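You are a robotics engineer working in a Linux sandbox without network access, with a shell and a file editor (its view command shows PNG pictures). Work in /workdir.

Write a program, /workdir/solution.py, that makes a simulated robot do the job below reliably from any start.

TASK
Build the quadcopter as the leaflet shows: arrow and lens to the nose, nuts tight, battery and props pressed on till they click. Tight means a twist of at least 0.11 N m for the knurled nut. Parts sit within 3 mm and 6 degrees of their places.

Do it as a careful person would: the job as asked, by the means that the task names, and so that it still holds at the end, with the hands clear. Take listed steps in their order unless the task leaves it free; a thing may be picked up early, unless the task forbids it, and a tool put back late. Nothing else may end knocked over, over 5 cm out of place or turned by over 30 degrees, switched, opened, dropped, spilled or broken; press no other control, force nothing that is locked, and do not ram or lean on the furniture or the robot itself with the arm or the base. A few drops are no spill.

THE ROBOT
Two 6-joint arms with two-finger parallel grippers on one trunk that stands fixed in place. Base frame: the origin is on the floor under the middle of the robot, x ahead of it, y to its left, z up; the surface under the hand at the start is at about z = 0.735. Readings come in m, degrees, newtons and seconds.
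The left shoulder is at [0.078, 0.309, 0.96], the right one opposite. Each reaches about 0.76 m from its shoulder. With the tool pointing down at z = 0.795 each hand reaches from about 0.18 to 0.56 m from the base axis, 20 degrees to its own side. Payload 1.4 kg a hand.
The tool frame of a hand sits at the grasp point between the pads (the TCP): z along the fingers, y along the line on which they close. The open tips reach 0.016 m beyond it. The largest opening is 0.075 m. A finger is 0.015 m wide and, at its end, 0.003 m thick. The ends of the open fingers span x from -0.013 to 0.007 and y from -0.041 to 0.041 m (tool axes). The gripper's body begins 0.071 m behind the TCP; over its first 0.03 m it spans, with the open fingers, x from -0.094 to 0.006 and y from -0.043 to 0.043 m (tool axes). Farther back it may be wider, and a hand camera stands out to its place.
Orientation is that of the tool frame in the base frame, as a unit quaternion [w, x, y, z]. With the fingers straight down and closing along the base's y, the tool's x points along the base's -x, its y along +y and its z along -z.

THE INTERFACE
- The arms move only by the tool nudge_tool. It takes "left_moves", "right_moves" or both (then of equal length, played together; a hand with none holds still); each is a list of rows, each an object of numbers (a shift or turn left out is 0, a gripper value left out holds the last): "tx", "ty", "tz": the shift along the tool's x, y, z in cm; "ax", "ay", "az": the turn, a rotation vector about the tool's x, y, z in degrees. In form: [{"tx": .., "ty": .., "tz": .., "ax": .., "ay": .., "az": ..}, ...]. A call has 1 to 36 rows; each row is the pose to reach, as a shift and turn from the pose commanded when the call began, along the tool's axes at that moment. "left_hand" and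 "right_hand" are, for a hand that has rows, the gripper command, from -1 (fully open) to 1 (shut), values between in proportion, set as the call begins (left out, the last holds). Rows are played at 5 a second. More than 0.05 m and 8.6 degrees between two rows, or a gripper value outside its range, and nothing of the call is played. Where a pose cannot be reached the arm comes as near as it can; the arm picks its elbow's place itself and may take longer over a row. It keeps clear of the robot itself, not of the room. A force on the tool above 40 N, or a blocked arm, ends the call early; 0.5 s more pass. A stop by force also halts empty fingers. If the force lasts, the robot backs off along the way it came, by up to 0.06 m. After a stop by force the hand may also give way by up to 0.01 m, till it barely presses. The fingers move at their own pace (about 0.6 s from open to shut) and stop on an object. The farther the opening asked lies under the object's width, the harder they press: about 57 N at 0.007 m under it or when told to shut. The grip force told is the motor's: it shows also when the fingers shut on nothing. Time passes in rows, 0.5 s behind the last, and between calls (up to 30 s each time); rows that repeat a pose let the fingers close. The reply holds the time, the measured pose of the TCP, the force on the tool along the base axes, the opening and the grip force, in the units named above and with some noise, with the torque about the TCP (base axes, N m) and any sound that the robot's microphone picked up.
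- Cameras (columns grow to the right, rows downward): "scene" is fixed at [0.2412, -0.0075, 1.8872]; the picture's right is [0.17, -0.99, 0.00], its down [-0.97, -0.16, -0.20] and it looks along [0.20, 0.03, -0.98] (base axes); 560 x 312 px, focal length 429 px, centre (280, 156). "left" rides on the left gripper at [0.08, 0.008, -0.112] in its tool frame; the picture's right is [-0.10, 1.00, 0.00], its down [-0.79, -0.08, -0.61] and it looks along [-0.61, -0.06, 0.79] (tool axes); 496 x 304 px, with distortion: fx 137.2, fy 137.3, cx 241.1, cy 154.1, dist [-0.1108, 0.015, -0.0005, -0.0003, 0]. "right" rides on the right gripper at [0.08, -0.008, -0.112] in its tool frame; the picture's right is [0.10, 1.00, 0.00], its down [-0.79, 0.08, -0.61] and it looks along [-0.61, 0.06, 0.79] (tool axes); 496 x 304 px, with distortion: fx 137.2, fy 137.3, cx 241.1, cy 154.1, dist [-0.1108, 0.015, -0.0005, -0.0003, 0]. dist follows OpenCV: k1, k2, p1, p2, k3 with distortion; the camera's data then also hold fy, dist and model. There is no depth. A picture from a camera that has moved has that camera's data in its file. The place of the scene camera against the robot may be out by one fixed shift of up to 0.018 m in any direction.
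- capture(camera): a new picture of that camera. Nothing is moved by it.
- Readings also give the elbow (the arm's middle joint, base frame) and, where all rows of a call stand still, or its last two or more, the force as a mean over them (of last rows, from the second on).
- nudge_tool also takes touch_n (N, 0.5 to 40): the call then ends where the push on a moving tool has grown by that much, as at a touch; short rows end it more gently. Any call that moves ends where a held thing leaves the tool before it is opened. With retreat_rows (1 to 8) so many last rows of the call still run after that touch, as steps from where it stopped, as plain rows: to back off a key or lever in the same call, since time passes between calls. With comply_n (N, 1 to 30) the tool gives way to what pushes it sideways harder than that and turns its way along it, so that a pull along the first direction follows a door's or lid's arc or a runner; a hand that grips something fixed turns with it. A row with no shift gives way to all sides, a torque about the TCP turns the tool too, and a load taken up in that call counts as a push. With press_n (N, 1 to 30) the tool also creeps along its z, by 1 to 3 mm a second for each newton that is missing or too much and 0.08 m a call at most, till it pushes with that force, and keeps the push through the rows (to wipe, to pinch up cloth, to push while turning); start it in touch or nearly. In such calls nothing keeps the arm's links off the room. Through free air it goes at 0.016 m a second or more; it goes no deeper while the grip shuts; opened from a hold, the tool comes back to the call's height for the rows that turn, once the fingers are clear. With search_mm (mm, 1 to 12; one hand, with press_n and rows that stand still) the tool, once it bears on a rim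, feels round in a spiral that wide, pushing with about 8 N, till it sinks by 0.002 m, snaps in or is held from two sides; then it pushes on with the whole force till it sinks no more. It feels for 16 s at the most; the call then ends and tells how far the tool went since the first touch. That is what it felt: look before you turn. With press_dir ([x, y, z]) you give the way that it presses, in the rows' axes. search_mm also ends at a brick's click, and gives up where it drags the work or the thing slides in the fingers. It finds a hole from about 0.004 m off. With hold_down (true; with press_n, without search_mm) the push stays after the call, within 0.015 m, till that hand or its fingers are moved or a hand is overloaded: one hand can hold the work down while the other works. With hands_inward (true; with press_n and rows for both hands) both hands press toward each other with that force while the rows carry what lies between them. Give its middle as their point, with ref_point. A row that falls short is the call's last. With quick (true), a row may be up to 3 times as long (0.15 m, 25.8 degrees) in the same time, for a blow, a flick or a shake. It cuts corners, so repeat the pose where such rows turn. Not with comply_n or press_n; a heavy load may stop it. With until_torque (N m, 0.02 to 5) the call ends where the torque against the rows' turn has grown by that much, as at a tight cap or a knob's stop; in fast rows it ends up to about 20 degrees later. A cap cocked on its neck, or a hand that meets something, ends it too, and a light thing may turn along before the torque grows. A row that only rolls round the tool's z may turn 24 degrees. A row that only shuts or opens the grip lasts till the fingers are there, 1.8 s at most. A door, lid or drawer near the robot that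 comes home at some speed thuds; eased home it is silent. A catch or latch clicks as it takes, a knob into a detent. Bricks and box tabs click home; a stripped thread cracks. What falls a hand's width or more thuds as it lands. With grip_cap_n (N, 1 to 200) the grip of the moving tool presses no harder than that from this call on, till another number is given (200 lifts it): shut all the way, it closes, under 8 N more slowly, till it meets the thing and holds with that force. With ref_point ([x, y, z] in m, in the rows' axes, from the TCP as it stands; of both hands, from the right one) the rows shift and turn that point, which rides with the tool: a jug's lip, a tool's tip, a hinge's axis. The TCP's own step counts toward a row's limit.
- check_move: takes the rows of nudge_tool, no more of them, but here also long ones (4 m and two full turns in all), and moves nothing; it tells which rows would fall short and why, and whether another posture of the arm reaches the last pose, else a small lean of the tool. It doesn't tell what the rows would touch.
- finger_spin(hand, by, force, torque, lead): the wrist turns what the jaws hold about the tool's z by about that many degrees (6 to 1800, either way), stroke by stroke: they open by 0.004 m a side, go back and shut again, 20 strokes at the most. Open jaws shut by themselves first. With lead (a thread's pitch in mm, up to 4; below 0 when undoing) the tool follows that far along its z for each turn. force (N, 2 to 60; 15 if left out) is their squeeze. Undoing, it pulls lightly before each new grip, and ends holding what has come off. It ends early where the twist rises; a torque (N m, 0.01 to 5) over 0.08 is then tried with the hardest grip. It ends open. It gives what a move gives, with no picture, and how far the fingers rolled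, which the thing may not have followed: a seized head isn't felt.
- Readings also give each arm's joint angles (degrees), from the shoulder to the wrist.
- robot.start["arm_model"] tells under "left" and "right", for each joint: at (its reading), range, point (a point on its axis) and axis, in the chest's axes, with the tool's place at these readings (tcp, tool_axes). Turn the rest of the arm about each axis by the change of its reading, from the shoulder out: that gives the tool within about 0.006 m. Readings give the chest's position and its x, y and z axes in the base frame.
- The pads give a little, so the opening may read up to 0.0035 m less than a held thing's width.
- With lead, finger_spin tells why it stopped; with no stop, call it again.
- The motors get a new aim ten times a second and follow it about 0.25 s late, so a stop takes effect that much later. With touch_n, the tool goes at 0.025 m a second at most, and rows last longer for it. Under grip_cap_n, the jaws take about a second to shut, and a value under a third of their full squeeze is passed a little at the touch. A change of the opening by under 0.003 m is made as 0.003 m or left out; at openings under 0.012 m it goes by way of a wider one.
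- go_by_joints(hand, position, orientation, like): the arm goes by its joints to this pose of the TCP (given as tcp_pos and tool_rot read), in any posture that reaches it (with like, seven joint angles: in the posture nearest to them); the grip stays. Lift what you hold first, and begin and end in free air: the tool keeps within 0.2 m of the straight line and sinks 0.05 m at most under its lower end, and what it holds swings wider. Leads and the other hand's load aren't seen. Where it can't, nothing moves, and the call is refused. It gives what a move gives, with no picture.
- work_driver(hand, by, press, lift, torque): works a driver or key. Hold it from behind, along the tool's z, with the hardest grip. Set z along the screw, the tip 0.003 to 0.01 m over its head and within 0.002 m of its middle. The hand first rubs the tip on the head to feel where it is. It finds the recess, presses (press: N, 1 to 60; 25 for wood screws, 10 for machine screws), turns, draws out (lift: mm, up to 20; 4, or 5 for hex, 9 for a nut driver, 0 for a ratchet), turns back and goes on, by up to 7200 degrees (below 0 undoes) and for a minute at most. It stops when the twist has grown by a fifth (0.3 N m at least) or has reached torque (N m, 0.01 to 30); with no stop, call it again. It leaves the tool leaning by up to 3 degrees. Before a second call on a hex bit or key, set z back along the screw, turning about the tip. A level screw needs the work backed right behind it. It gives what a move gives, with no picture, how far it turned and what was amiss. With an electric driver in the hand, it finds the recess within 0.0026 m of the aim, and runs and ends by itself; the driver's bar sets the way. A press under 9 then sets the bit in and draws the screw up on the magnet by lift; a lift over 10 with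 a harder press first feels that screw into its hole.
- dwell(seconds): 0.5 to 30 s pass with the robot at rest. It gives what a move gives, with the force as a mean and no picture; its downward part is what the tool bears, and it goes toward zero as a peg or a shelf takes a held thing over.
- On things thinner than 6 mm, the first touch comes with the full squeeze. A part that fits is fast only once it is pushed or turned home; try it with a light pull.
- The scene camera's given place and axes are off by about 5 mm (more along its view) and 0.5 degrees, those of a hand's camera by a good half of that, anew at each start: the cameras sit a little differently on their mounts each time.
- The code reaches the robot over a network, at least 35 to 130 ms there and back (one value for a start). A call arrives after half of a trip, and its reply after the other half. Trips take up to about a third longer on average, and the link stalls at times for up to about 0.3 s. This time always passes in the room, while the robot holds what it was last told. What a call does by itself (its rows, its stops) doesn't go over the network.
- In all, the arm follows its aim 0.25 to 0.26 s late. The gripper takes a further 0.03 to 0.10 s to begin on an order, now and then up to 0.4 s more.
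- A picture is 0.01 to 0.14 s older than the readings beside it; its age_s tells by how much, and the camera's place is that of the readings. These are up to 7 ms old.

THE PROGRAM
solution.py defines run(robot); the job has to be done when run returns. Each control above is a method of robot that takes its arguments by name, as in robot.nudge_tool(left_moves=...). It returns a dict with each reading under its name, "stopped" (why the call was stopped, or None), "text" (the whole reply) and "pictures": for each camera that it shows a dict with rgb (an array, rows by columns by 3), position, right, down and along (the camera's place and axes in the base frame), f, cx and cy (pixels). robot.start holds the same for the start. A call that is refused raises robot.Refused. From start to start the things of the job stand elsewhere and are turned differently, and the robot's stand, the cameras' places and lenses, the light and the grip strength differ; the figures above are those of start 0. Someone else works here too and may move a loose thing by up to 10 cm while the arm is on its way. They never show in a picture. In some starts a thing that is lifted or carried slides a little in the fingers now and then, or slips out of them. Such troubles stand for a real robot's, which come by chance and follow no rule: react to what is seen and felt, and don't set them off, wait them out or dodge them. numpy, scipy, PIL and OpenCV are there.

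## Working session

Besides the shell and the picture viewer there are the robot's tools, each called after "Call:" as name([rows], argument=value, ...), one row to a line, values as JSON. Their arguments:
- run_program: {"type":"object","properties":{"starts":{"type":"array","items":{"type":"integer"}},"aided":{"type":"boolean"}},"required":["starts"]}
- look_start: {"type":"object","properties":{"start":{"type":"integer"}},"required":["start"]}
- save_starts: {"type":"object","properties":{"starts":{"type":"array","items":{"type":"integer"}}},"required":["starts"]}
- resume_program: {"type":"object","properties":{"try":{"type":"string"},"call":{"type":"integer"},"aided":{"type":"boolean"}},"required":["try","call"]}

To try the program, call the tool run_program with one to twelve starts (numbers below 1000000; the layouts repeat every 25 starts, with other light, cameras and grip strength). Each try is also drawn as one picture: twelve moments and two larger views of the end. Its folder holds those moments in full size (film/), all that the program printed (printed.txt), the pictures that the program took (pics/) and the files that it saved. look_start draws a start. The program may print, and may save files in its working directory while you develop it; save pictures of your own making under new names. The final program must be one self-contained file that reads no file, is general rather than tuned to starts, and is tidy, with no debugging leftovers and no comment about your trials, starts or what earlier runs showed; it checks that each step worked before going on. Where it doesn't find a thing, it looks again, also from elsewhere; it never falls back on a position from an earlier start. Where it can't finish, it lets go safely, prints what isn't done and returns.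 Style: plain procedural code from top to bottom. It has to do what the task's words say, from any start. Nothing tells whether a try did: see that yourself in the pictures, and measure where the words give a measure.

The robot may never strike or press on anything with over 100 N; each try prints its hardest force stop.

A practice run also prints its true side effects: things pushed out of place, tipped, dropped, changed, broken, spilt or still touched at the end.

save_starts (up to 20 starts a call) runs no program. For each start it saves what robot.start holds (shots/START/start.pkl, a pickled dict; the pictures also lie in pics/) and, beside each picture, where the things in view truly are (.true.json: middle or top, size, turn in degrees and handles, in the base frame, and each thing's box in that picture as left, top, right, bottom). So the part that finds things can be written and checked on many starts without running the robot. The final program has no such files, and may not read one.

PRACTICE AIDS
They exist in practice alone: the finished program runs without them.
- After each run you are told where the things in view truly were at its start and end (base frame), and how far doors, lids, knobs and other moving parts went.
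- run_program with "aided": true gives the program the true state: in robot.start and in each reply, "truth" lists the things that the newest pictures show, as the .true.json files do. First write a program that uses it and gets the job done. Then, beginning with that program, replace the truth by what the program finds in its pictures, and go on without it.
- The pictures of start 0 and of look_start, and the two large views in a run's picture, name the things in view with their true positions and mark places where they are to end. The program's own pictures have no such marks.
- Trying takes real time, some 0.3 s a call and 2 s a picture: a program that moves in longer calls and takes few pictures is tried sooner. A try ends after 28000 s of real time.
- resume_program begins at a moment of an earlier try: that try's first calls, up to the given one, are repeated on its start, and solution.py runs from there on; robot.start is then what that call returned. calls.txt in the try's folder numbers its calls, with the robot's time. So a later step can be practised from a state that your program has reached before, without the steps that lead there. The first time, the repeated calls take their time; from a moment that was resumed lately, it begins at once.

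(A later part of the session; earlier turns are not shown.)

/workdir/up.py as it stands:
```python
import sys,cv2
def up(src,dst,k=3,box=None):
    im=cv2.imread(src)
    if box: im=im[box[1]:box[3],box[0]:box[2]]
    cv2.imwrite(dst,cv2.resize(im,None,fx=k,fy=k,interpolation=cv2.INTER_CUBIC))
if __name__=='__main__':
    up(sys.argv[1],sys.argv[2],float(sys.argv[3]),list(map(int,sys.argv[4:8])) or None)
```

View /workdir/v/g0.png

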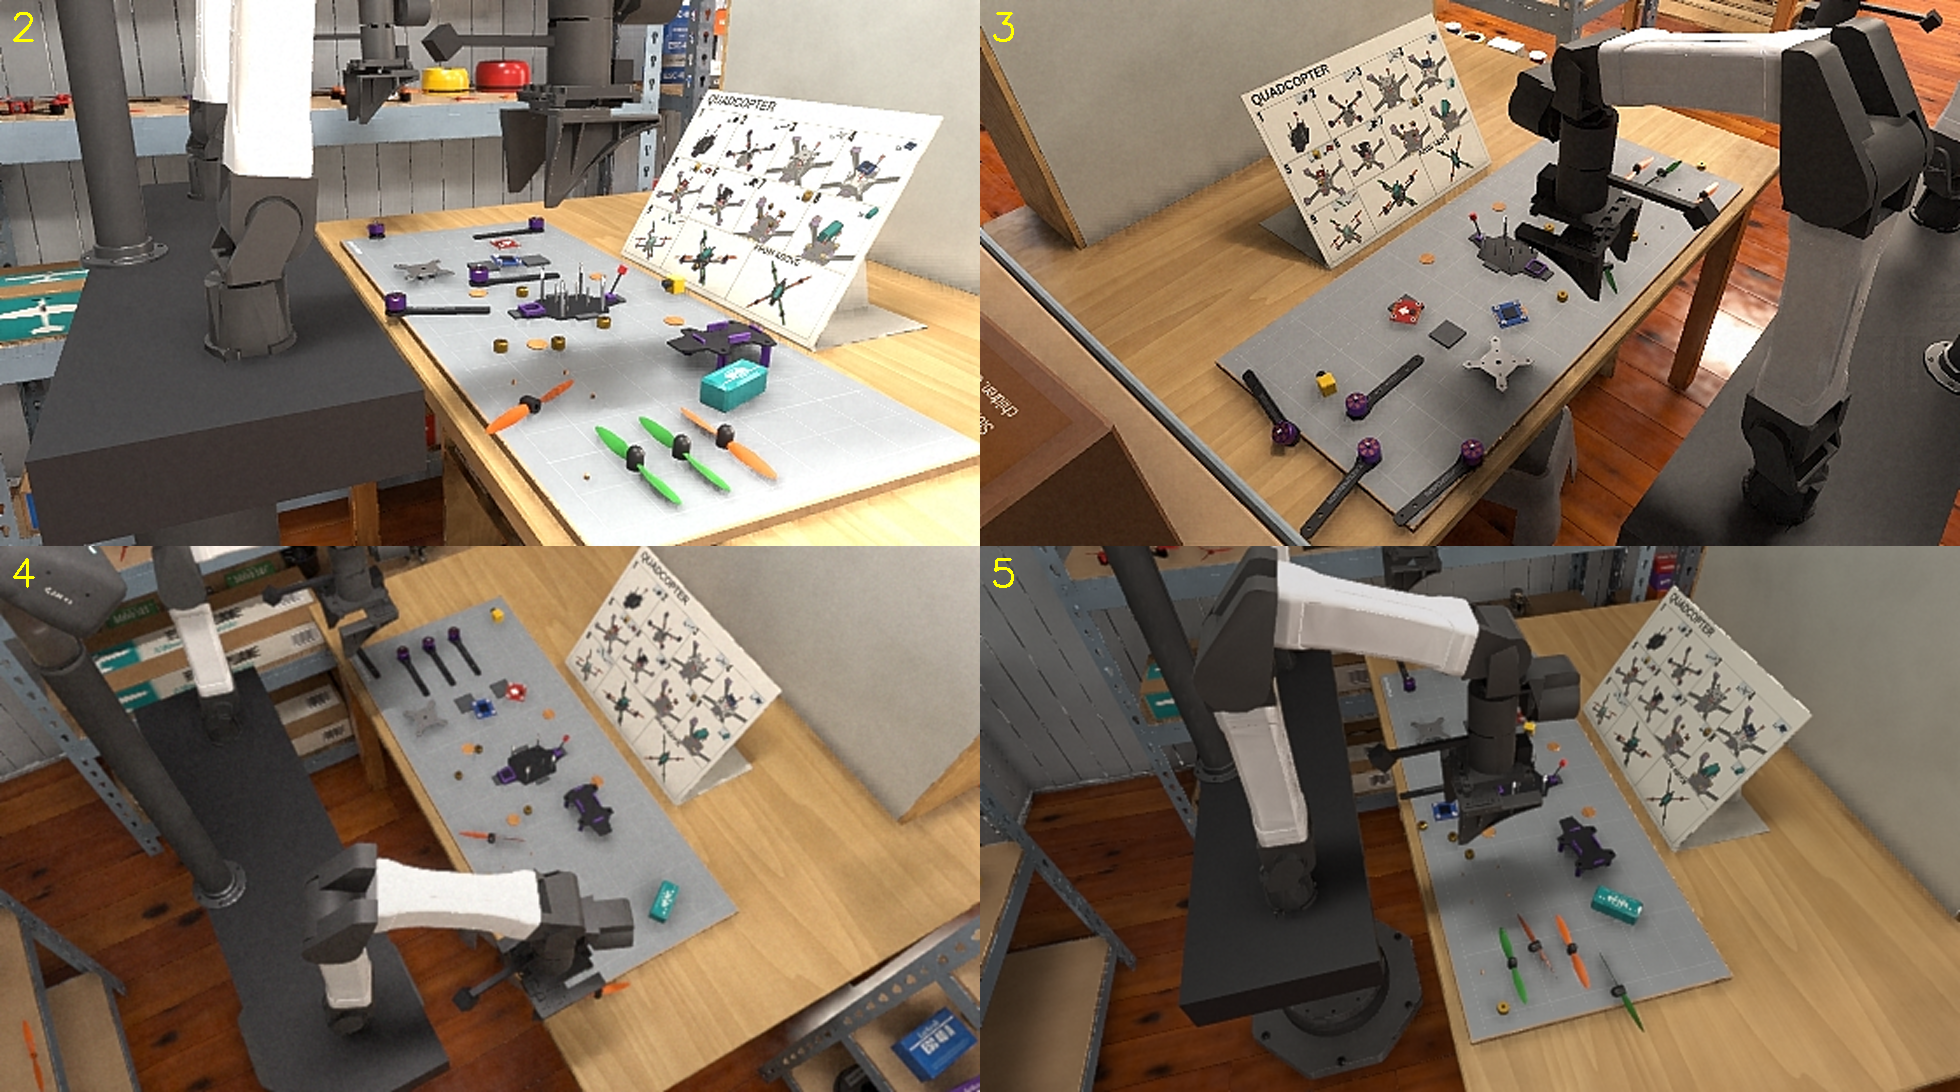

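View /workdir/v/g1.png

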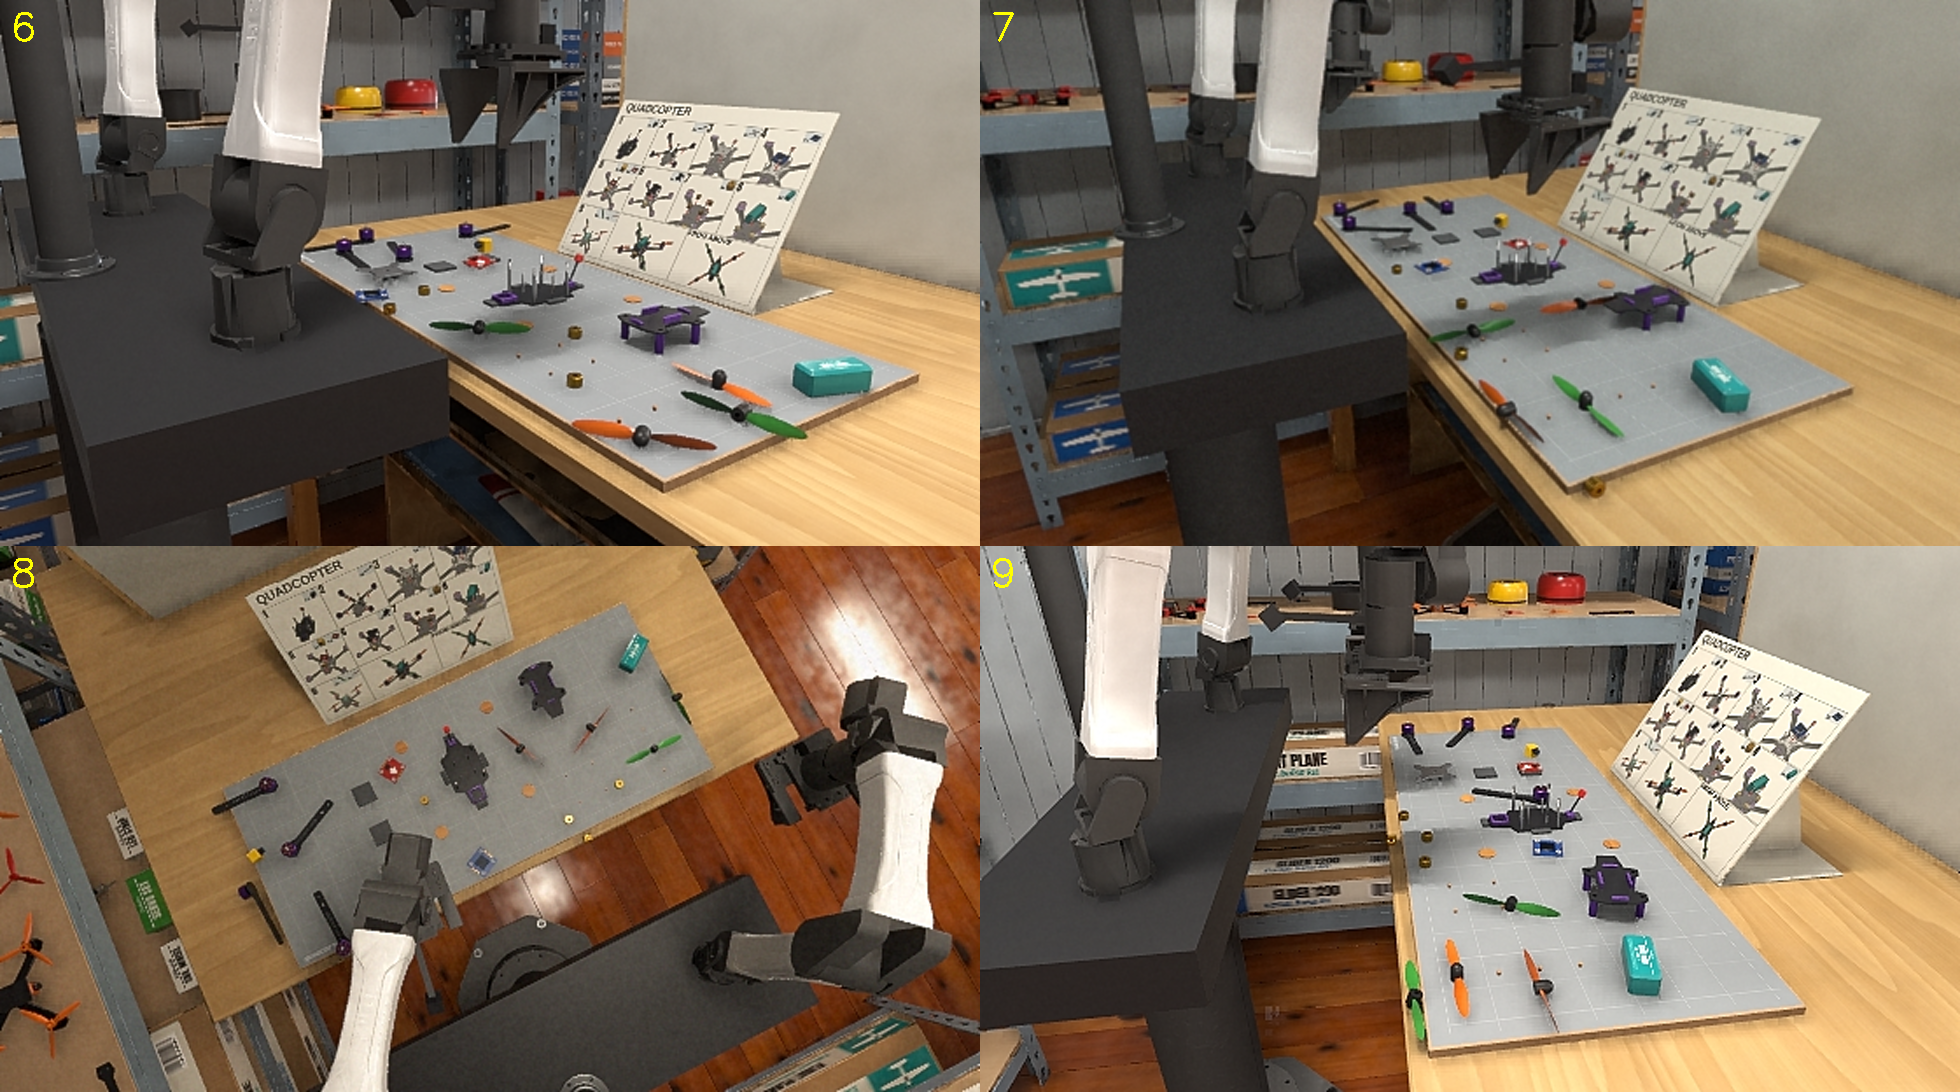

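View /workdir/v/g2.png

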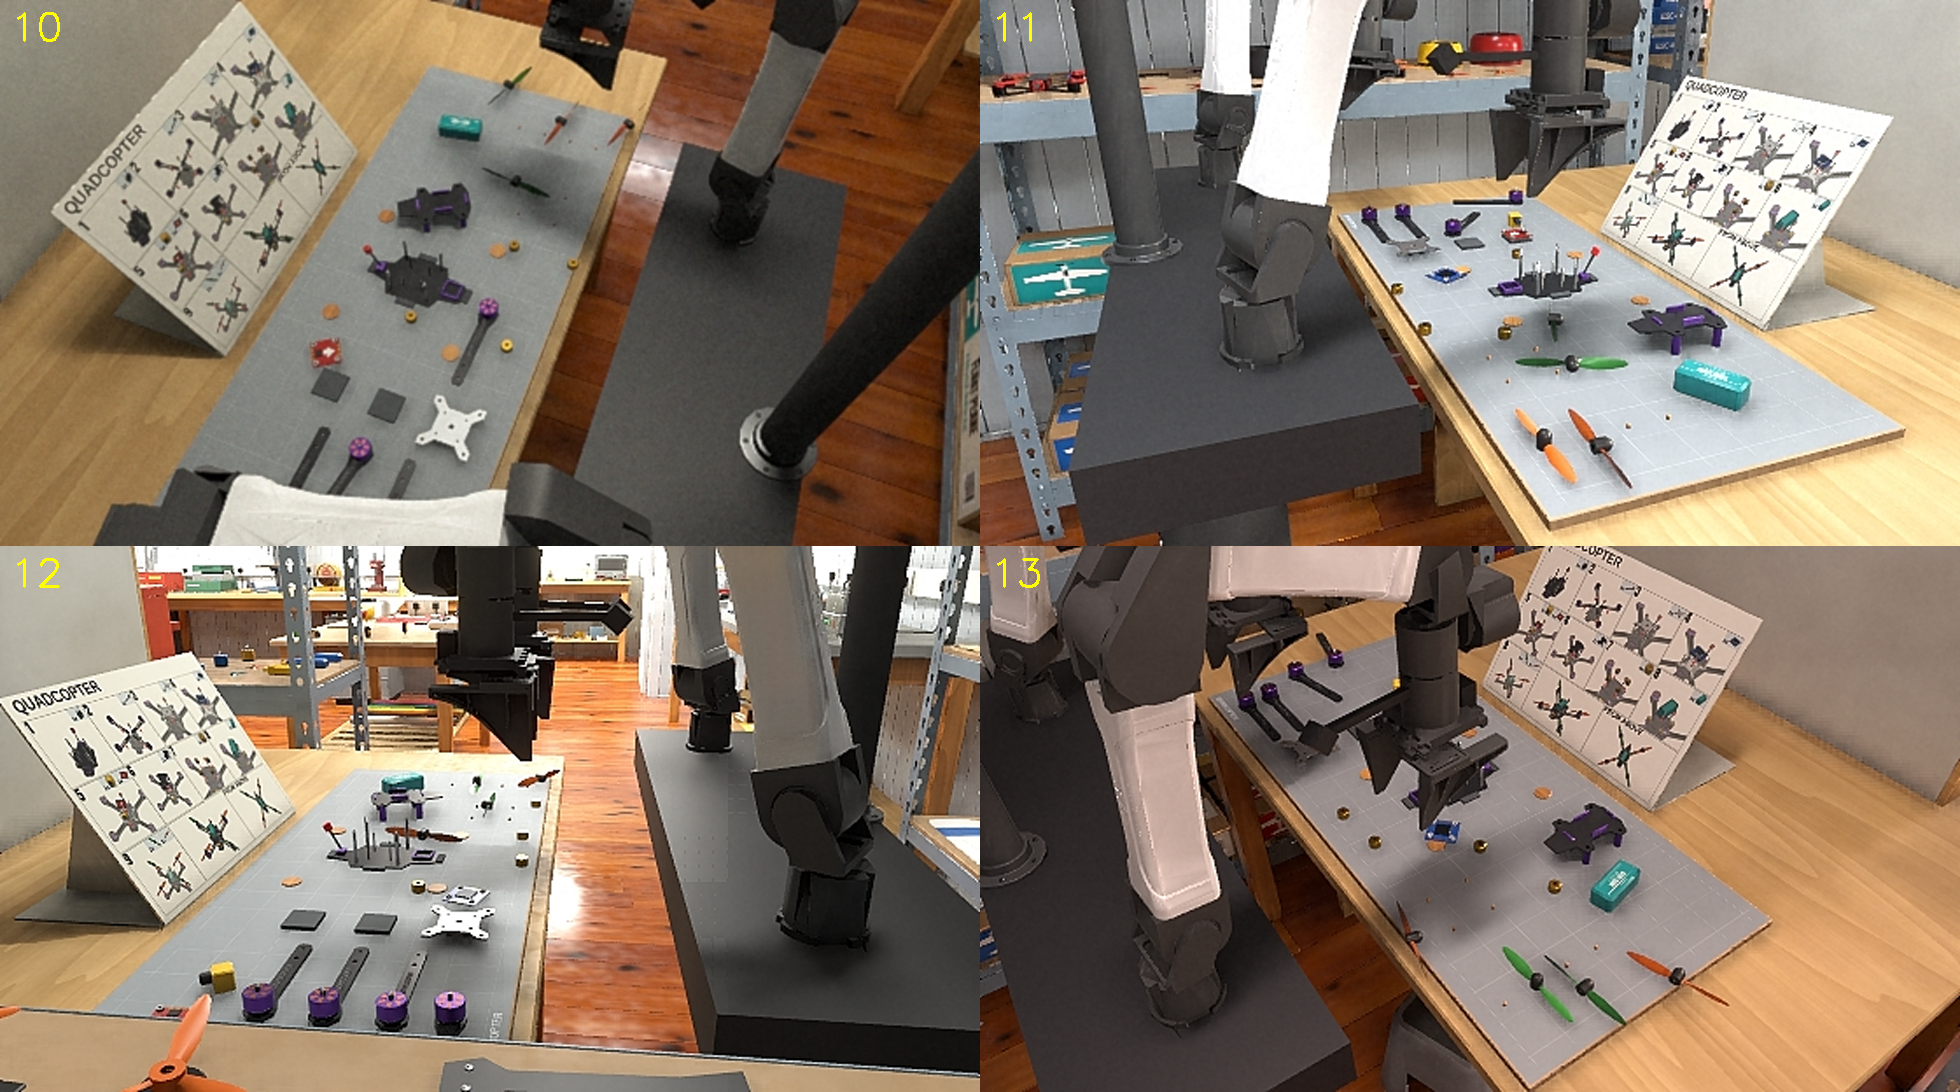

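```bash
cd /workdir; python3 - <<'E'
import pickle,numpy as np
np.set_printoptions(precision=3,suppress=True,linewidth=200)
for s in range(30):
    st=pickle.load(open(f'shots/{s}/start.pkl','rb'))
    p=st['pictures']
    print(s,p['scene']['position'],p['scene']['along'],p['scene']['f'],p['scene']['rgb'].shape,'|',[ (round(p[c]['f'],1),p[c]['cx'],p[c]['cy'],p[c].get('dist')[:2]) for c in('left',)],st['left_tcp_pos'],st['right_tcp_pos'],st['chest position'])
for s in range(30):
    st=pickle.load(open(f'shots/{s}/start.pkl','rb'))
    from scipy.spatial.transform import Rotation as Ro
    o=[]
    for c in('left','right'):
        q=st[c+'_tool_rot'];R=Ro.from_quat(q[1:]+q[:1]).as_matrix()
        p=st['pictures'][c]
        o.append((R.T@(p['position']-st[c+'_tcp_pos']),R.T@p['along'],R.T@p['right'],p['f'],p['rgb'].shape))
    if s<8:print(s,*o[0],'|',*o[1])
E
```

```text
0 [ 0.241 -0.007  1.887] [ 0.201  0.034 -0.979] 428.6 (312, 560, 3) | [(137.2, 241.1, 154.1, array([-0.111,  0.015]))] [0.2827, 0.4304, 0.9907] [0.298, -0.1475, 1.0004] [0.0001, 0.0001, 0.96]
1 [ 0.171 -0.044  1.83 ] [ 0.248 -0.028 -0.969] 380.4 (312, 560, 3) | [(137.2, 241.1, 154.1, array([-0.111,  0.015]))] [0.3169, 0.1117, 0.963] [0.2473, -0.4839, 1.0095] [-0.0, -0.0001, 0.96]
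2 [ 0.025 -0.875  1.097] [ 0.361  0.88  -0.308] 428.6 (312, 560, 3) | [(137.2, 241.1, 154.1, array([-0.111,  0.015]))] [0.3043, 0.3902, 0.9613] [0.3176, -0.2744, 0.9624] [0.0, 0.0001, 0.96]
3 [0.054 0.791 1.498] [ 0.483 -0.562 -0.671] 392.8 (312, 560, 3) | [(137.2, 241.1, 154.1, array([-0.111,  0.015]))] [0.3215, 0.2276, 0.9614] [0.2804, -0.4347, 0.9597] [-0.0001, 0.0001, 0.96]
4 [ 0.085 -0.672  1.995] [ 0.242  0.45  -0.86 ] 428.6 (312, 560, 3) | [(137.2, 241.1, 154.1, array([-0.111,  0.015]))] [0.3023, 0.2563, 1.0312] [0.2895, -0.4144, 0.9595] [0.0001, -0.0, 0.9599]
5 [ 0.2   -0.807  1.52 ] [ 0.162  0.657 -0.736] 329.3 (312, 560, 3) | [(137.2, 241.1, 154.1, array([-0.111,  0.015]))] [0.3119, 0.3625, 0.9611] [0.2954, -0.3063, 0.9628] [-0.0001, 0.0002, 0.9599]
6 [-0.092 -0.884  1.081] [ 0.539  0.796 -0.275] 428.6 (312, 560, 3) | [(137.2, 241.1, 154.1, array([-0.111,  0.015]))] [0.2849, 0.4313, 0.9982] [0.3285, -0.2184, 1.0008] [-0.0, 0.0, 0.9602]
7 [-0.022 -0.942  1.147] [ 0.402  0.832 -0.382] 370.6 (312, 560, 3) | [(137.2, 241.1, 154.1, array([-0.111,  0.015]))] [0.2998, 0.395, 0.9599] [0.3467, -0.3025, 0.9627] [0.0, 0.0001, 0.9599]
8 [ 0.317 -0.009  1.888] [ 0.12  -0.059 -0.991] 334.4 (312, 560, 3) | [(137.2, 241.1, 154.1, array([-0.111,  0.015]))] [0.3141, 0.1042, 0.9641] [0.2345, -0.4939, 1.0073] [0.0, -0.0, 0.96]
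9 [ 0.317 -0.911  1.225] [ 0.143  0.882 -0.45 ] 365.6 (312, 560, 3) | [(137.2, 241.1, 154.1, array([-0.111,  0.015]))] [0.3075, 0.1228, 0.9634] [0.3039, -0.1321, 0.9631] [-0.0, -0.0001, 0.96]
10 [0.149 0.413 1.692] [ 0.191 -0.522 -0.831] 428.6 (312, 560, 3) | [(137.2, 241.1, 154.1, array([-0.111,  0.015]))] [0.3122, 0.3596, 0.9607] [0.2817, -0.3795, 1.0135] [-0.0, -0.0, 0.96]
11 [ 0.026 -0.903  1.171] [ 0.323  0.87  -0.373] 428.6 (312, 560, 3) | [(137.2, 241.1, 154.1, array([-0.111,  0.015]))] [0.274, 0.4381, 0.9584] [0.3474, -0.1869, 0.9629] [0.0002, -0.0, 0.9601]
12 [0.274 0.861 1.151] [ 0.113 -0.938 -0.329] 428.6 (312, 560, 3) | [(137.2, 241.1, 154.1, array([-0.111,  0.015]))] [0.3157, 0.1015, 0.9633] [0.3092, -0.12, 0.9625] [0.0001, 0.0001, 0.9599]
13 [ 0.033 -0.799  1.47 ] [ 0.425  0.604 -0.674] 428.6 (312, 560, 3) | [(137.2, 241.1, 154.1, array([-0.111,  0.015]))] [0.2659, 0.0658, 0.9632] [0.3209, -0.2731, 0.9624] [0.0, -0.0001, 0.9602]
14 [ 0.175 -0.841  1.412] [ 0.298  0.727 -0.619] 358.9 (312, 560, 3) | [(137.2, 241.1, 154.1, array([-0.111,  0.015]))] [0.2498, 0.1056, 1.0141] [0.2953, -0.1523, 1.028] [-0.0002, 0.0, 0.96]
15 [-0.018 -0.856  1.118] [ 0.444  0.83  -0.338] 428.6 (312, 560, 3) | [(137.2, 241.1, 154.1, array([-0.111,  0.015]))] [0.3136, 0.1193, 0.9624] [0.3507, -0.1776, 0.9627] [-0.0, 0.0001, 0.96]
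16 [ 0.137 -0.66   1.532] [ 0.304  0.617 -0.726] 312.4 (312, 560, 3) | [(137.2, 241.1, 154.1, array([-0.111,  0.015]))] [0.2913, 0.1647, 1.0065] [0.2703, -0.0678, 1.0142] [0.0, 0.0001, 0.9599]
17 [ 0.141 -0.767  1.534] [ 0.33   0.592 -0.735] 335.2 (312, 560, 3) | [(137.2, 241.1, 154.1, array([-0.111,  0.015]))] [0.3019, 0.1361, 1.0143] [0.3077, -0.1237, 0.9846] [-0.0001, -0.0, 0.96]
18 [-0.034 -0.89   1.274] [ 0.407  0.779 -0.477] 368.9 (312, 560, 3) | [(137.2, 241.1, 154.1, array([-0.111,  0.015]))] [0.2638, 0.0616, 0.9991] [0.2901, -0.2673, 1.0172] [0.0002, 0.0001, 0.96]
19 [ 0.179 -0.99   1.131] [ 0.262  0.898 -0.353] 367.8 (312, 560, 3) | [(137.2, 241.1, 154.1, array([-0.111,  0.015]))] [0.3106, 0.1151, 0.9631] [0.2513, -0.4789, 0.999] [-0.0001, -0.0, 0.96]
20 [0.371 0.528 1.705] [ 0.137 -0.542 -0.829] 296.4 (312, 560, 3) | [(137.2, 241.1, 154.1, array([-0.111,  0.015]))] [0.2744, 0.4462, 1.0172] [0.3468, -0.1863, 0.9627] [0.0, 0.0, 0.9599]
21 [0.107 0.411 1.677] [ 0.437 -0.387 -0.812] 407.6 (312, 560, 3) | [(137.2, 241.1, 154.1, array([-0.111,  0.015]))] [0.281, 0.4361, 0.9606] [0.2802, -0.1804, 1.0142] [0.0, -0.0003, 0.96]
22 [0.105 0.831 1.545] [ 0.212 -0.647 -0.732] 403.7 (312, 560, 3) | [(137.2, 241.1, 154.1, array([-0.111,  0.015]))] [0.315, 0.2362, 0.9928] [0.2983, -0.397, 0.9601] [0.0001, 0.0001, 0.9601]
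23 [ 0.167 -0.983  1.068] [ 0.313  0.914 -0.256] 418.8 (312, 560, 3) | [(137.2, 241.1, 154.1, array([-0.111,  0.015]))] [0.2977, 0.4002, 0.9582] [0.3607, -0.2543, 0.9626] [0.0, -0.0001, 0.96]
24 [ 0.043 -0.027  1.846] [ 0.345  0.05  -0.937] 428.6 (312, 560, 3) | [(137.2, 241.1, 154.1, array([-0.111,  0.015]))] [0.2791, 0.4345, 0.9888] [0.2947, -0.5527, 0.9636] [-0.0001, -0.0, 0.96]
25 [ 0.124 -0.769  1.485] [ 0.353  0.655 -0.668] 318.2 (312, 560, 3) | [(137.2, 241.1, 154.1, array([-0.111,  0.015]))] [0.2822, 0.4299, 0.9994] [0.3373, -0.2024, 0.9837] [0.0001, -0.0001, 0.96]
26 [ 0.103 -0.771  1.394] [ 0.359  0.677 -0.642] 387.9 (312, 560, 3) | [(137.2, 241.1, 154.1, array([-0.111,  0.015]))] [0.2777, 0.4395, 0.9975] [0.3312, -0.2143, 0.9631] [-0.0001, 0.0, 0.9602]
27 [-0.053 -1.007  1.641] [ 0.309  0.707 -0.635] 428.6 (312, 560, 3) | [(137.2, 241.1, 154.1, array([-0.111,  0.015]))] [0.3023, 0.3888, 0.9828] [0.3331, -0.3172, 0.9627] [0.0, -0.0002, 0.96]
28 [ 0.256 -0.637  1.484] [ 0.278  0.662 -0.696] 305.7 (312, 560, 3) | [(137.2, 241.1, 154.1, array([-0.111,  0.015]))] [0.3452, 0.2404, 0.9624] [0.317, -0.1, 0.963] [-0.0002, 0.0001, 0.96]
29 [0.094 0.73  1.519] [ 0.41  -0.571 -0.711] 363.3 (312, 560, 3) | [(137.2, 241.1, 154.1, array([-0.111,  0.015]))] [0.3246, 0.2267, 1.0048] [0.2908, -0.4151, 0.9594] [-0.0, 0.0001, 0.9601]
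0 [ 0.079  0.008 -0.111] [-0.608 -0.06   0.791] [-0.099  0.995 -0.001] 137.2 (304, 496, 3) | [ 0.081 -0.009 -0.112] [-0.608  0.061  0.791] [ 0.096  0.995 -0.003] 137.2 (304, 496, 3)
1 [ 0.08   0.007 -0.111] [-0.609 -0.061  0.791] [-0.097  0.995  0.001] 137.2 (304, 496, 3) | [ 0.08  -0.007 -0.112] [-0.608  0.058  0.792] [0.097 0.995 0.001] 137.2 (304, 496, 3)
2 [ 0.08   0.008 -0.112] [-0.609 -0.061  0.791] [-0.099  0.995  0.001] 137.2 (304, 496, 3) | [ 0.079 -0.009 -0.112] [-0.609  0.058  0.791] [0.096 0.995 0.001] 137.2 (304, 496, 3)
3 [ 0.081  0.008 -0.112] [-0.609 -0.059  0.791] [-0.098  0.995 -0.001] 137.2 (304, 496, 3) | [ 0.079 -0.009 -0.112] [-0.607  0.061  0.792] [ 0.097  0.995 -0.002] 137.2 (304, 496, 3)
4 [ 0.08   0.008 -0.112] [-0.61  -0.057  0.79 ] [-0.094  0.996 -0.001] 137.2 (304, 496, 3) | [ 0.079 -0.008 -0.111] [-0.611  0.061  0.789] [ 0.099  0.995 -0.   ] 137.2 (304, 496, 3)
5 [ 0.08   0.008 -0.112] [-0.609 -0.058  0.791] [-0.097  0.995 -0.002] 137.2 (304, 496, 3) | [ 0.08  -0.009 -0.111] [-0.608  0.061  0.792] [ 0.096  0.995 -0.002] 137.2 (304, 496, 3)
6 [ 0.079  0.008 -0.112] [-0.608 -0.058  0.792] [-0.097  0.995 -0.001] 137.2 (304, 496, 3) | [ 0.081 -0.008 -0.111] [-0.609  0.061  0.79 ] [ 0.098  0.995 -0.001] 137.2 (304, 496, 3)
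7 [ 0.08   0.009 -0.111] [-0.609 -0.061  0.791] [-0.098  0.995  0.001] 137.2 (304, 496, 3) | [ 0.08  -0.009 -0.112] [-0.608  0.059  0.792] [ 0.096  0.995 -0.001] 137.2 (304, 496, 3)
```

```bash
cd /workdir; cat > solution.py <<'E'
import numpy as np, pickle
from scipy.spatial.transform import Rotation as Ro
np.set_printoptions(precision=4,suppress=True,linewidth=200)
DOWN=np.diag([-1.,1,-1])
def rot(q): return Ro.from_quat([q[1],q[2],q[3],q[0]]).as_matrix()
def Rz(d): return Ro.from_euler('z',d,degrees=True).as_matrix()
def Ry(d): return Ro.from_euler('y',d,degrees=True).as_matrix()
cmd={}
def move(robot,h,p,R,**kw):
    p0,R0=cmd[h]; p=np.array(p,float)
    d=R0.T@(p-p0); w=Ro.from_matrix(R0.T@R).as_rotvec(degrees=True)
    n=int(max(1,np.ceil(np.linalg.norm(d)/0.04),np.ceil(np.linalg.norm(w)/8)))
    rows=[dict(zip(('tx','ty','tz','ax','ay','az'),map(float,np.r_[d*100,w]*min(1,(i+1)/n)))) for i in range(n+2)]
    r=robot.nudge_tool(**{h+'_moves':rows},**kw)
    cmd[h]=(p,R)
    print(h,p,'->',np.array(r[h+'_tcp_pos'])-p,Ro.from_matrix(rot(r[h+'_tool_rot'])@R.T).as_rotvec(degrees=True),r['stopped'],list(r.get('pictures',{})))
    return r
def run(robot):
    s=robot.start
    print([a for a in dir(robot) if not a.startswith('_')])
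    for h in('left','right'): cmd[h]=(np.array(s[h+'_tcp_pos']),rot(s[h+'_tool_rot']))
    r=move(robot,'right',[0.3,-0.35,0.96],DOWN)
    print(r['text']); print(r.keys())
    r=move(robot,'left',[0.35,0.1,0.93],DOWN)
    r=robot.capture(camera='left'); print(r['text']); print(r.keys())
    for y in(0.1,0.0,-0.1):
      for x,z,a in((0.66,0.93,-20),(0.62,0.85,-30)):
        r=move(robot,'left',[x,y,z],Ry(a)@DOWN)
        robot.capture(camera='left')
    for p,yaw in(([0.53,-0.02,0.85],0),([0.58,-0.02,0.83],0),([0.52,-0.07,0.83],-60),([0.5,0.03,0.83],60),([0.4,0.18,0.8],0),([0.5,0.3,0.81],0)):
        r=move(robot,'left',p,Rz(yaw)@DOWN)
        robot.capture(camera='left')
    r=move(robot,'left',[0.3,0.35,0.96],DOWN)
    print(r['text'])
E
```

```text
(no output)
```

Call:
run_program(starts=[0], aided=true)

```text
start 0: the program ran to its end; ended at 32 s after 28 calls; force stops 0; side effects: none; picture: runs/004_start0/film.png
truly, at the start (base frame, m): motor arm middle [0.498, 0.465, 0.746], turned 176.0 degrees; motor arm middle [0.372, 0.361, 0.762], turned -71.0 degrees; motor arm middle [0.479, 0.305, 0.762], turned 90.0 degrees; motor arm middle [0.541, 0.305, 0.762], turned 90.0 degrees; arm clamp plate middle [0.385, 0.18, 0.757], turned -90.0 degrees; motor driver board middle [0.403, 0.024, 0.751], turned 164.0 degrees; autopilot board middle [0.584, 0.087, 0.751], turned 45.0 degrees; nose camera middle [0.592, 0.338, 0.758], turned 41.0 degrees; top deck middle [0.592, -0.23, 0.766], turned -90.0 degrees; knurled nut middle [0.397, 0.093, 0.753], turned 0.0 degrees; knurled nut middle [0.503, -0.249, 0.753], turned -12.0 degrees; clip-in battery middle [0.579, -0.423, 0.761], turned -148.0 degrees; orange push-on prop middle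 [0.325, -0.346, 0.754], turned 71.0 degrees; green push-on prop middle [0.504, -0.139, 0.754], turned -34.0 degrees; orange push-on prop middle [0.461, -0.469, 0.754], turned 78.0 degrees; green push-on prop middle [0.407, -0.209, 0.754], turned -96.0 degrees
truly, at the end (base frame, m): motor arm middle [0.498, 0.465, 0.746], turned 176.0 degrees; motor arm middle [0.372, 0.361, 0.762], turned -71.0 degrees; motor arm middle [0.479, 0.305, 0.762], turned 90.0 degrees; motor arm middle [0.541, 0.305, 0.762], turned 90.0 degrees; arm clamp plate middle [0.385, 0.18, 0.757], turned -90.0 degrees; motor driver board middle [0.403, 0.024, 0.751], turned 164.0 degrees; autopilot board middle [0.584, 0.087, 0.751], turned 45.0 degrees; nose camera middle [0.592, 0.338, 0.758], turned 41.0 degrees; top deck middle [0.592, -0.23, 0.766], turned -90.0 degrees; knurled nut middle [0.346, 0.024, 0.753], turned 100.0 degrees; knurled nut middle [0.397, 0.093, 0.753], turned 0.0 degrees; knurled nut middle [0.503, -0.249, 0.753], turned -12.0 degrees; knurled nut middle [0.436, -0.327, 0.753], turned -18.0 degrees; clip-in battery middle [0.579, -0.423, 0.761], turned -148.0 degrees; orange push-on prop middle [0.325, -0.346, 0.754], turned 71.0 degrees; green push-on prop middle [0.504, -0.139, 0.754], turned -34.0 degrees
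'left_mean force', 'left_ft_torque', 'left_opening', 'left_grip_force', 'left_joint angles', 'left_elbow', 'right_tcp_pos', 'right_tool_rot', 'right_wrist_force', 'right_mean force', 'right_ft_torque', 'right_opening', 'right_grip_force', 'right_joint angles', 'right_elbow', "right joints allow a turn about the tool's z of", 'chest position', 'chest axes', 'truth', 'pictures'])
left [0.35 0.1  0.93] -> [-0.0044  0.0001  0.0013] [-0.4584  0.3438 -0.5729] None []
taken
dict_keys(['stopped', 'text', 'taken', 'truth', 'pictures'])
left [0.66 0.1  0.93] -> [-0.1506 -0.0033  0.0028] [-1.2096  8.8636  0.2527] None []
left [0.62 0.1  0.85] -> [-0.1682  0.0008  0.    ] [ 0.3998 11.2447 -0.6055] None []
left [0.66 0.   0.93] -> [-0.1598  0.0277 -0.0176] [-0.5049  4.1289 -0.4383] None []
left [0.62 0.   0.85] -> [-0.1806  0.0305 -0.0264] [ 0.5405  8.5492 -0.6868] None []
left [ 0.66 -0.1   0.93] -> [-0.1757  0.0631 -0.0427] [-1.5791 -0.1487 -0.2784] None []
left [ 0.62 -0.1   0.85] -> [-0.196   0.0697 -0.0591] [ 0.7909  4.818  -0.7374] None []
left [ 0.53 -0.02  0.85] -> [-0.1896  0.0671 -0.0516] [0.8019 2.9787 0.2291] None []
left [ 0.58 -0.02  0.83] -> [-0.191   0.0678 -0.0417] [-0.1146  2.177   0.3437] None []
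left [ 0.52 -0.07  0.83] -> [-0.1898  0.0667 -0.0411] [0.2527 2.4998 0.6665] None []
left [0.5  0.03 0.83] -> [-0.1948  0.0671 -0.0465] [ 0.3806  3.9251 -1.0218] None []
left [0.4  0.18 0.8 ] -> [-0.1952  0.0649 -0.0374] [0.     3.8985 0.5733] None []
left [0.5  0.3  0.81] -> [-0.1901  0.0651 -0.039 ] [-0.2292  1.8333  0.6875] None []
left [0.3  0.35 0.96] -> [-0.1846  0.0642 -0.0359] [-0.5728  2.9787  0.5728] None []
time_s: 31.6
left_tcp_pos: [0.1154, 0.4142, 0.9241]
left_tool_rot: [-0.026, -0.005, 1.0, -0.005]
left_wrist_force: [0.0, -0.7, -0.6]
left_mean force: [-0.55, -0.16, -0.83]
left_ft_torque: [0.0, -0.02, 0.03]
left_opening: 0.0749
left_grip_force: 0.0
left_joint angles: [-47.2, -23.9, 0.0, 136.6, 69.8, 91.7, -46.6]
left_elbow: [0.0011, 0.236, 1.201]
right_tcp_pos: [0.2997, -0.3499, 0.9606]
right_tool_rot: [-0.001, 0.004, 1.0, -0.003]
right_wrist_force: [0.6, -0.2, 0.0]
right_mean force: [-0.17, 0.06, 0.54]
right_ft_torque: [0.02, 0.01, -0.04]
right_opening: 0.0749
right_grip_force: 0.0
right_joint angles: [-9.8, 3.7, 0.0, 105.2, 71.1, 90.4, -9.3]
right_elbow: [0.097, -0.3059, 1.2231]
left joints allow a turn about the tool's z of: [40.0, -170.0]
chest position: [0.0001, 0.0001, 0.96]
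chest axes: [[1.0, 0.0, 0.0], [0.0, 1.0, 0.0], [0.0, 0.0, 1.0]]
```

```bash
cd /workdir/runs/004_start0; ls . pics film; head -c 3500 printed.txt; echo; cat calls.txt | cut -c1-250
```

```text
.:
calls.txt
film
film.png
pics
printed.txt
solution.py

film:
00_0s.png
01_5s.png
02_5s.png
03_11s.png
04_11s.png
05_18s.png
06_18s.png
07_25s.png
08_25s.png
09_32s.png
10_32s.png
11_32s.png

pics:
000_left.json
000_left.png
000_right.json
000_right.png
000_scene.json
000_scene.png
003_left.json
003_left.png
006_left.json
006_left.png
008_left.json
008_left.png
010_left.json
010_left.png
013_left.json
013_left.png
015_left.json
015_left.png
017_left.json
017_left.png
019_left.json
019_left.png
022_left.json
022_left.png
024_left.json
024_left.png
027_left.json
027_left.png
029_left.json
029_left.png
031_left.json
031_left.png
['Refused', 'start']
right [ 0.3  -0.35  0.96] -> [0.0007 0.     0.0017] [-0.4584 -0.1146 -0.6875] None []
time_s: 2.2
left_tcp_pos: [0.2827, 0.4304, 0.9907]
left_tool_rot: [-0.007, -0.005, 1.0, 0.003]
left_wrist_force: [0.1, -0.9, 0.1]
left_mean force: [0.07, 0.01, 0.43]
left_ft_torque: [-0.02, 0.0, 0.01]
left_opening: 0.0749
left_grip_force: 0.1
left_joint angles: [-25.8, 6.0, 0.0, 96.0, 78.6, 90.6, -25.2]
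left_elbow: [0.1031, 0.3209, 1.223]
right_tcp_pos: [0.3007, -0.35, 0.9617]
right_tool_rot: [0.001, 0.006, 1.0, -0.004]
right_wrist_force: [0.8, 0.5, 0.9]
right_mean force: [0.58, -0.24, 0.98]
right_ft_torque: [0.0, 0.01, -0.03]
right_opening: 0.0749
right_grip_force: 0.1
right_joint angles: [-9.8, 3.7, 0.0, 104.9, 71.2, 90.4, -9.1]
right_elbow: [0.0961, -0.3059, 1.223]
right joints allow a turn about the tool's z of: [130.0, -110.0]
chest position: [0.0001, 0.0001, 0.96]
chest axes: [[1.0, 0.0, 0.0], [0.0, 1.0, 0.0], [0.0, 0.0, 1.0]]
dict_keys(['stopped', 'text', 'time_s', 'left_tcp_pos', 'left_tool_rot', 'left_wrist_force', 'left_mean force', 'left_ft_torque', 'left_opening', 'left_grip_force', 'left_joint angles', 'left_elbow', 'right_tcp_pos', 'right_tool_rot', 'right_wrist_force', 'right_mean force', 'right_ft_torque', 'right_opening', 'right_grip_force', 'right_joint angles', 'right_elbow', "right joints allow a turn about the tool's z of", 'chest position', 'chest axes', 'truth', 'pictures'])
left [0.35 0.1  0.93] -> [-0.0044  0.0001  0.0013] [-0.4584  0.3438 -0.5729] None []
taken
dict_keys(['stopped', 'text', 'taken', 'truth', 'pictures'])
left [0.66 0.1  0.93] -> [-0.1506 -0.0033  0.0028] [-1.2096  8.8636  0.2527] None []
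left [0.62 0.1  0.85] -> [-0.1682  0.0008  0.    ] [ 0.3998 11.2447 -0.6055] None []
left [0.66 0.   0.93] -> [-0.1598  0.0277 -0.0176] [-0.5049  4.1289 -0.4383] None []
left [0.62 0.   0.85] -> [-0.1806  0.0305 -0.0264] [ 0.5405  8.5492 -0.6868] None []
left [ 0.66 -0.1   0.93] -> [-0.1757  0.0631 -0.0427] [-1.5791 -0.1487 -0.2784] None []
left [ 0.62 -0.1   0.85] -> [-0.196   0.0697 -0.0591] [ 0.7909  4.818  -0.7374] None []
left [ 0.53 -0.02  0.85] -> [-0.1896  0.0671 -0.0516] [0.8019 2.9787 0.2291] None []
left [ 0.58 -0.02  0.83] -> [-0.191   0.0678 -0.0417] [-0.1146  2.177   0.3437] None []
left [ 0.52 -0.07  0.83] -> [-0.1898  0.0667 -0.0411] [0.2527 2.4998 0.6665] None []
left [0.5  0.03 0.83] -> [-0.1948  0.0671 -0.0465] [ 0.3806  3.9251 -1.0218] None []
left [0.4  0.18 0.8 ] -> [-0.1952  0.0649 -0.0374] [0.     3.8985 0.5733] None []
left [0.5  0.3  0.81] -> [-0.1901  0.0651 -0.039 ] [-0.2292  1.8333  0.6875] None []
left [0.3  0.35 0.96] -> [-0.1846  0.0642 -0.0359] [-0.5728  2.9787  0.5728] None []
time_s: 31.6
left_tcp_pos: [0.1154, 0.4142, 0.9241]
left_tool_rot: [-0.026, -0.005, 1.0, -0.005]
left_wrist_force: [0.0, -0.7, -0.6]
left_mean force: [-0.55, -0.16, -0.83]
left_ft_torque: [0.0, -0.02, 0.03]
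left_opening: 0.0749
left_grip_force: 0.0
left_joint angles: [-47.2, -23.9, 0.0, 136.6, 69.8, 91.7, -46.6]
left_elbow: [0.0011, 0.236, 1.201]
right_tcp_pos: [0.2997, -0.3499, 0.9606]
right_tool_rot: [-0.001, 0.004, 1.0, -0.003]
right_wrist_force: [0.6, -0.2, 0.0]
right_mean force: [-0.17, 0.06, 0.54]
right_ft_torque: [0.02, 0.01, -0.04]
right_opening: 0.0749
right_grip_force: 0.0
right_joint angles: [-9.8, 3.7, 0.0, 105.2, 71.1, 90.4, -9.3]
right_elbow: [0.097, -0.3059, 1.2231]
left joints allow a turn about the tool's z of: [40.0, -170.0]
chest position: [0.0001, 0.0001, 0.96]
chest axes: [[1.0, 
1 2.2 s nudge_tool
2 5.0 s nudge_tool
3 5.0 s capture
4 6.6 s nudge_tool
5 6.7 s capture
6 8.3 s nudge_tool
7 8.4 s capture
8 9.7 s nudge_tool
9 9.8 s capture
10 11.4 s nudge_tool
11 11.5 s capture
12 12.7 s nudge_tool
13 12.8 s capture
14 14.4 s nudge_tool
15 14.4 s capture
16 16.3 s nudge_tool
17 16.4 s capture
18 17.8 s nudge_tool
19 17.9 s capture
20 20.4 s nudge_tool
21 20.5 s capture
22 24.5 s nudge_tool
23 24.6 s capture
24 27.2 s nudge_tool
25 27.3 s capture
26 29.1 s nudge_tool
27 29.1 s capture
28 31.6 s nudge_tool
```

View /workdir/runs/004_start0/film.png

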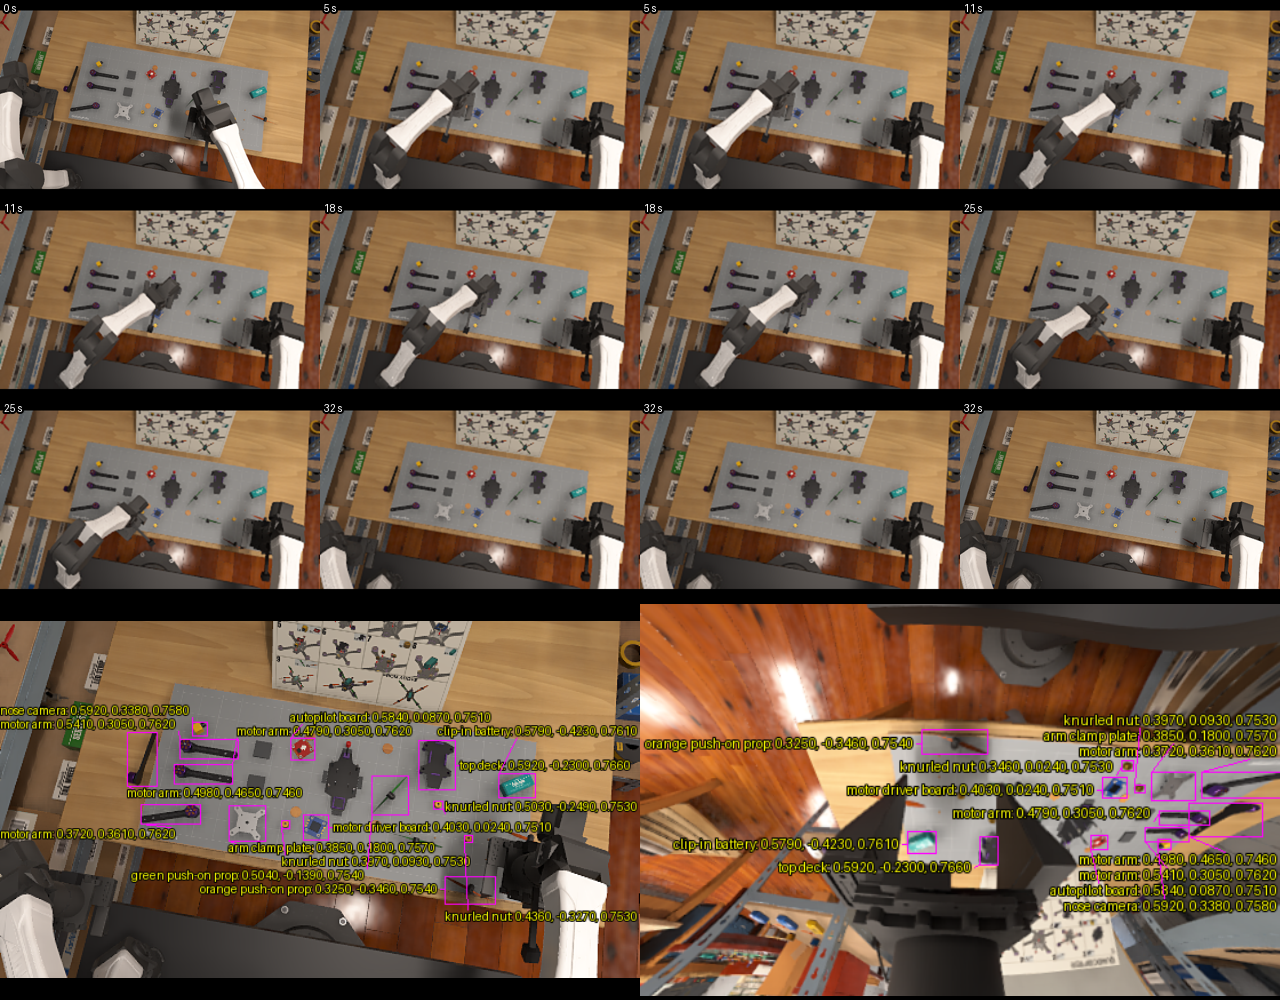

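```bash
cd /workdir; cat > kin.py <<'E'
import numpy as np, pickle
from scipy.spatial.transform import Rotation as Ro
np.set_printoptions(precision=4,suppress=True,linewidth=200)
J=[0,1,3,4,5,6]
def rod(a,t):
    K=np.array([[0,-a[2],a[1]],[a[2],0,-a[0]],[-a[1],a[0],0]])
    return np.eye(3)+np.sin(t)*K+(1-np.cos(t))*K@K
def zero_model(m):
    P=np.array(m['point'])[J];A=np.array(m['axis'])[J];A/=np.linalg.norm(A,axis=1)[:,None];at=np.radians(np.array(m['at'])[J])
    tgt=np.radians([0,0,90,90,90,0])
    R=np.eye(3);t=np.zeros(3);Po=[];Ao=[]
    for i in range(6):
        Po.append(R@P[i]+t);Ao.append(R@A[i])
        Q=rod(A[i],tgt[i]-at[i]);t=t+R@(P[i]-Q@P[i]);R=R@Q
    return np.array(Po),np.array(Ao),R@np.array(m['tcp'])+t,R@np.array(m['tool_axes']).T
if __name__=='__main__':
  for s in(0,1,5):
    st=pickle.load(open(f'shots/{s}/start.pkl','rb'))
    for h in('left','right'):
        P,A,p,R=zero_model(st['arm_model'][h]);print(s,h);print(np.c_[P,A]);print(p,R.ravel())
E
python3 kin.py; python3 up.py runs/004_start0/pics/006_left.png v/a.png 3;  python3 up.py runs/004_start0/pics/013_left.png v/b.png 3
```

```text
0 left
[[ 0.06    0.3    -0.0409  0.      0.     -1.    ]
 [ 0.08    0.3     0.     -0.0001  1.      0.    ]
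 [ 0.08    0.3     0.264  -0.0001  1.      0.    ]
 [ 0.325   0.3     0.324  -0.0001  1.     -0.    ]
 [ 0.3645  0.3     0.25    1.      0.      0.0001]
 [ 0.3249  0.3     0.2147 -0.0002  0.      1.    ]]
[0.281  0.3    0.0837] [-1.     -0.0001  0.0002 -0.0001  1.     -0.     -0.0001 -0.0001 -1.    ]
0 right
[[ 0.06   -0.3    -0.0409  0.      0.      1.    ]
 [ 0.08   -0.2999  0.     -0.0001  1.      0.    ]
 [ 0.0801 -0.3     0.264  -0.0001  1.     -0.    ]
 [ 0.325  -0.2999  0.324  -0.0001  1.     -0.    ]
 [ 0.3645 -0.2999  0.25   -1.     -0.0001  0.    ]
 [ 0.325  -0.3     0.2147 -0.     -0.0001 -1.    ]]
[ 0.2809 -0.3     0.0837] [-1.     -0.0001 -0.     -0.0002  1.     -0.0001  0.     -0.     -1.    ]
1 left
[[ 0.06    0.3    -0.0409  0.      0.     -1.    ]
 [ 0.08    0.3     0.     -0.0001  1.      0.    ]
 [ 0.08    0.3     0.264  -0.0001  1.      0.    ]
 [ 0.325   0.3     0.324  -0.0001  1.     -0.    ]
 [ 0.3645  0.3     0.25    1.      0.0001  0.    ]
 [ 0.325   0.3001  0.2147  0.      0.      1.    ]]
[0.281  0.3001 0.0837] [-1.      0.     -0.     -0.      1.     -0.     -0.0001 -0.0001 -1.    ]
1 right
[[ 0.06   -0.3    -0.0409  0.      0.      1.    ]
 [ 0.08   -0.2999  0.     -0.      1.      0.    ]
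 [ 0.08   -0.3     0.264  -0.      1.      0.    ]
 [ 0.325  -0.3     0.324  -0.      1.      0.    ]
 [ 0.3645 -0.3     0.25   -1.     -0.      0.0001]
 [ 0.325  -0.3     0.2147 -0.0001  0.0001 -1.    ]]
[ 0.281  -0.3     0.0837] [-1.      0.     -0.0001  0.      1.      0.0001  0.0001  0.0001 -1.    ]
5 left
[[ 0.06    0.3    -0.0409  0.      0.     -1.    ]
 [ 0.08    0.3     0.     -0.      1.      0.    ]
 [ 0.08    0.3     0.264  -0.      1.     -0.    ]
 [ 0.325   0.3     0.324  -0.      1.      0.    ]
 [ 0.3645  0.3001  0.25    1.      0.      0.    ]
 [ 0.325   0.3     0.2147  0.     -0.      1.    ]]
[0.281  0.3    0.0836] [-1.     -0.     -0.     -0.      1.      0.      0.0001  0.     -1.    ]
5 right
[[ 0.06   -0.3    -0.0409  0.      0.      1.    ]
 [ 0.08   -0.3     0.     -0.      1.      0.    ]
 [ 0.0799 -0.3     0.264  -0.      1.     -0.    ]
 [ 0.3249 -0.3     0.324  -0.      1.      0.    ]
 [ 0.3645 -0.3     0.25   -1.     -0.      0.0001]
 [ 0.3249 -0.3     0.2147  0.     -0.     -1.    ]]
[ 0.281  -0.3     0.0837] [-1.  0.  0.  0.  1. -0.  0. -0. -1.]
```

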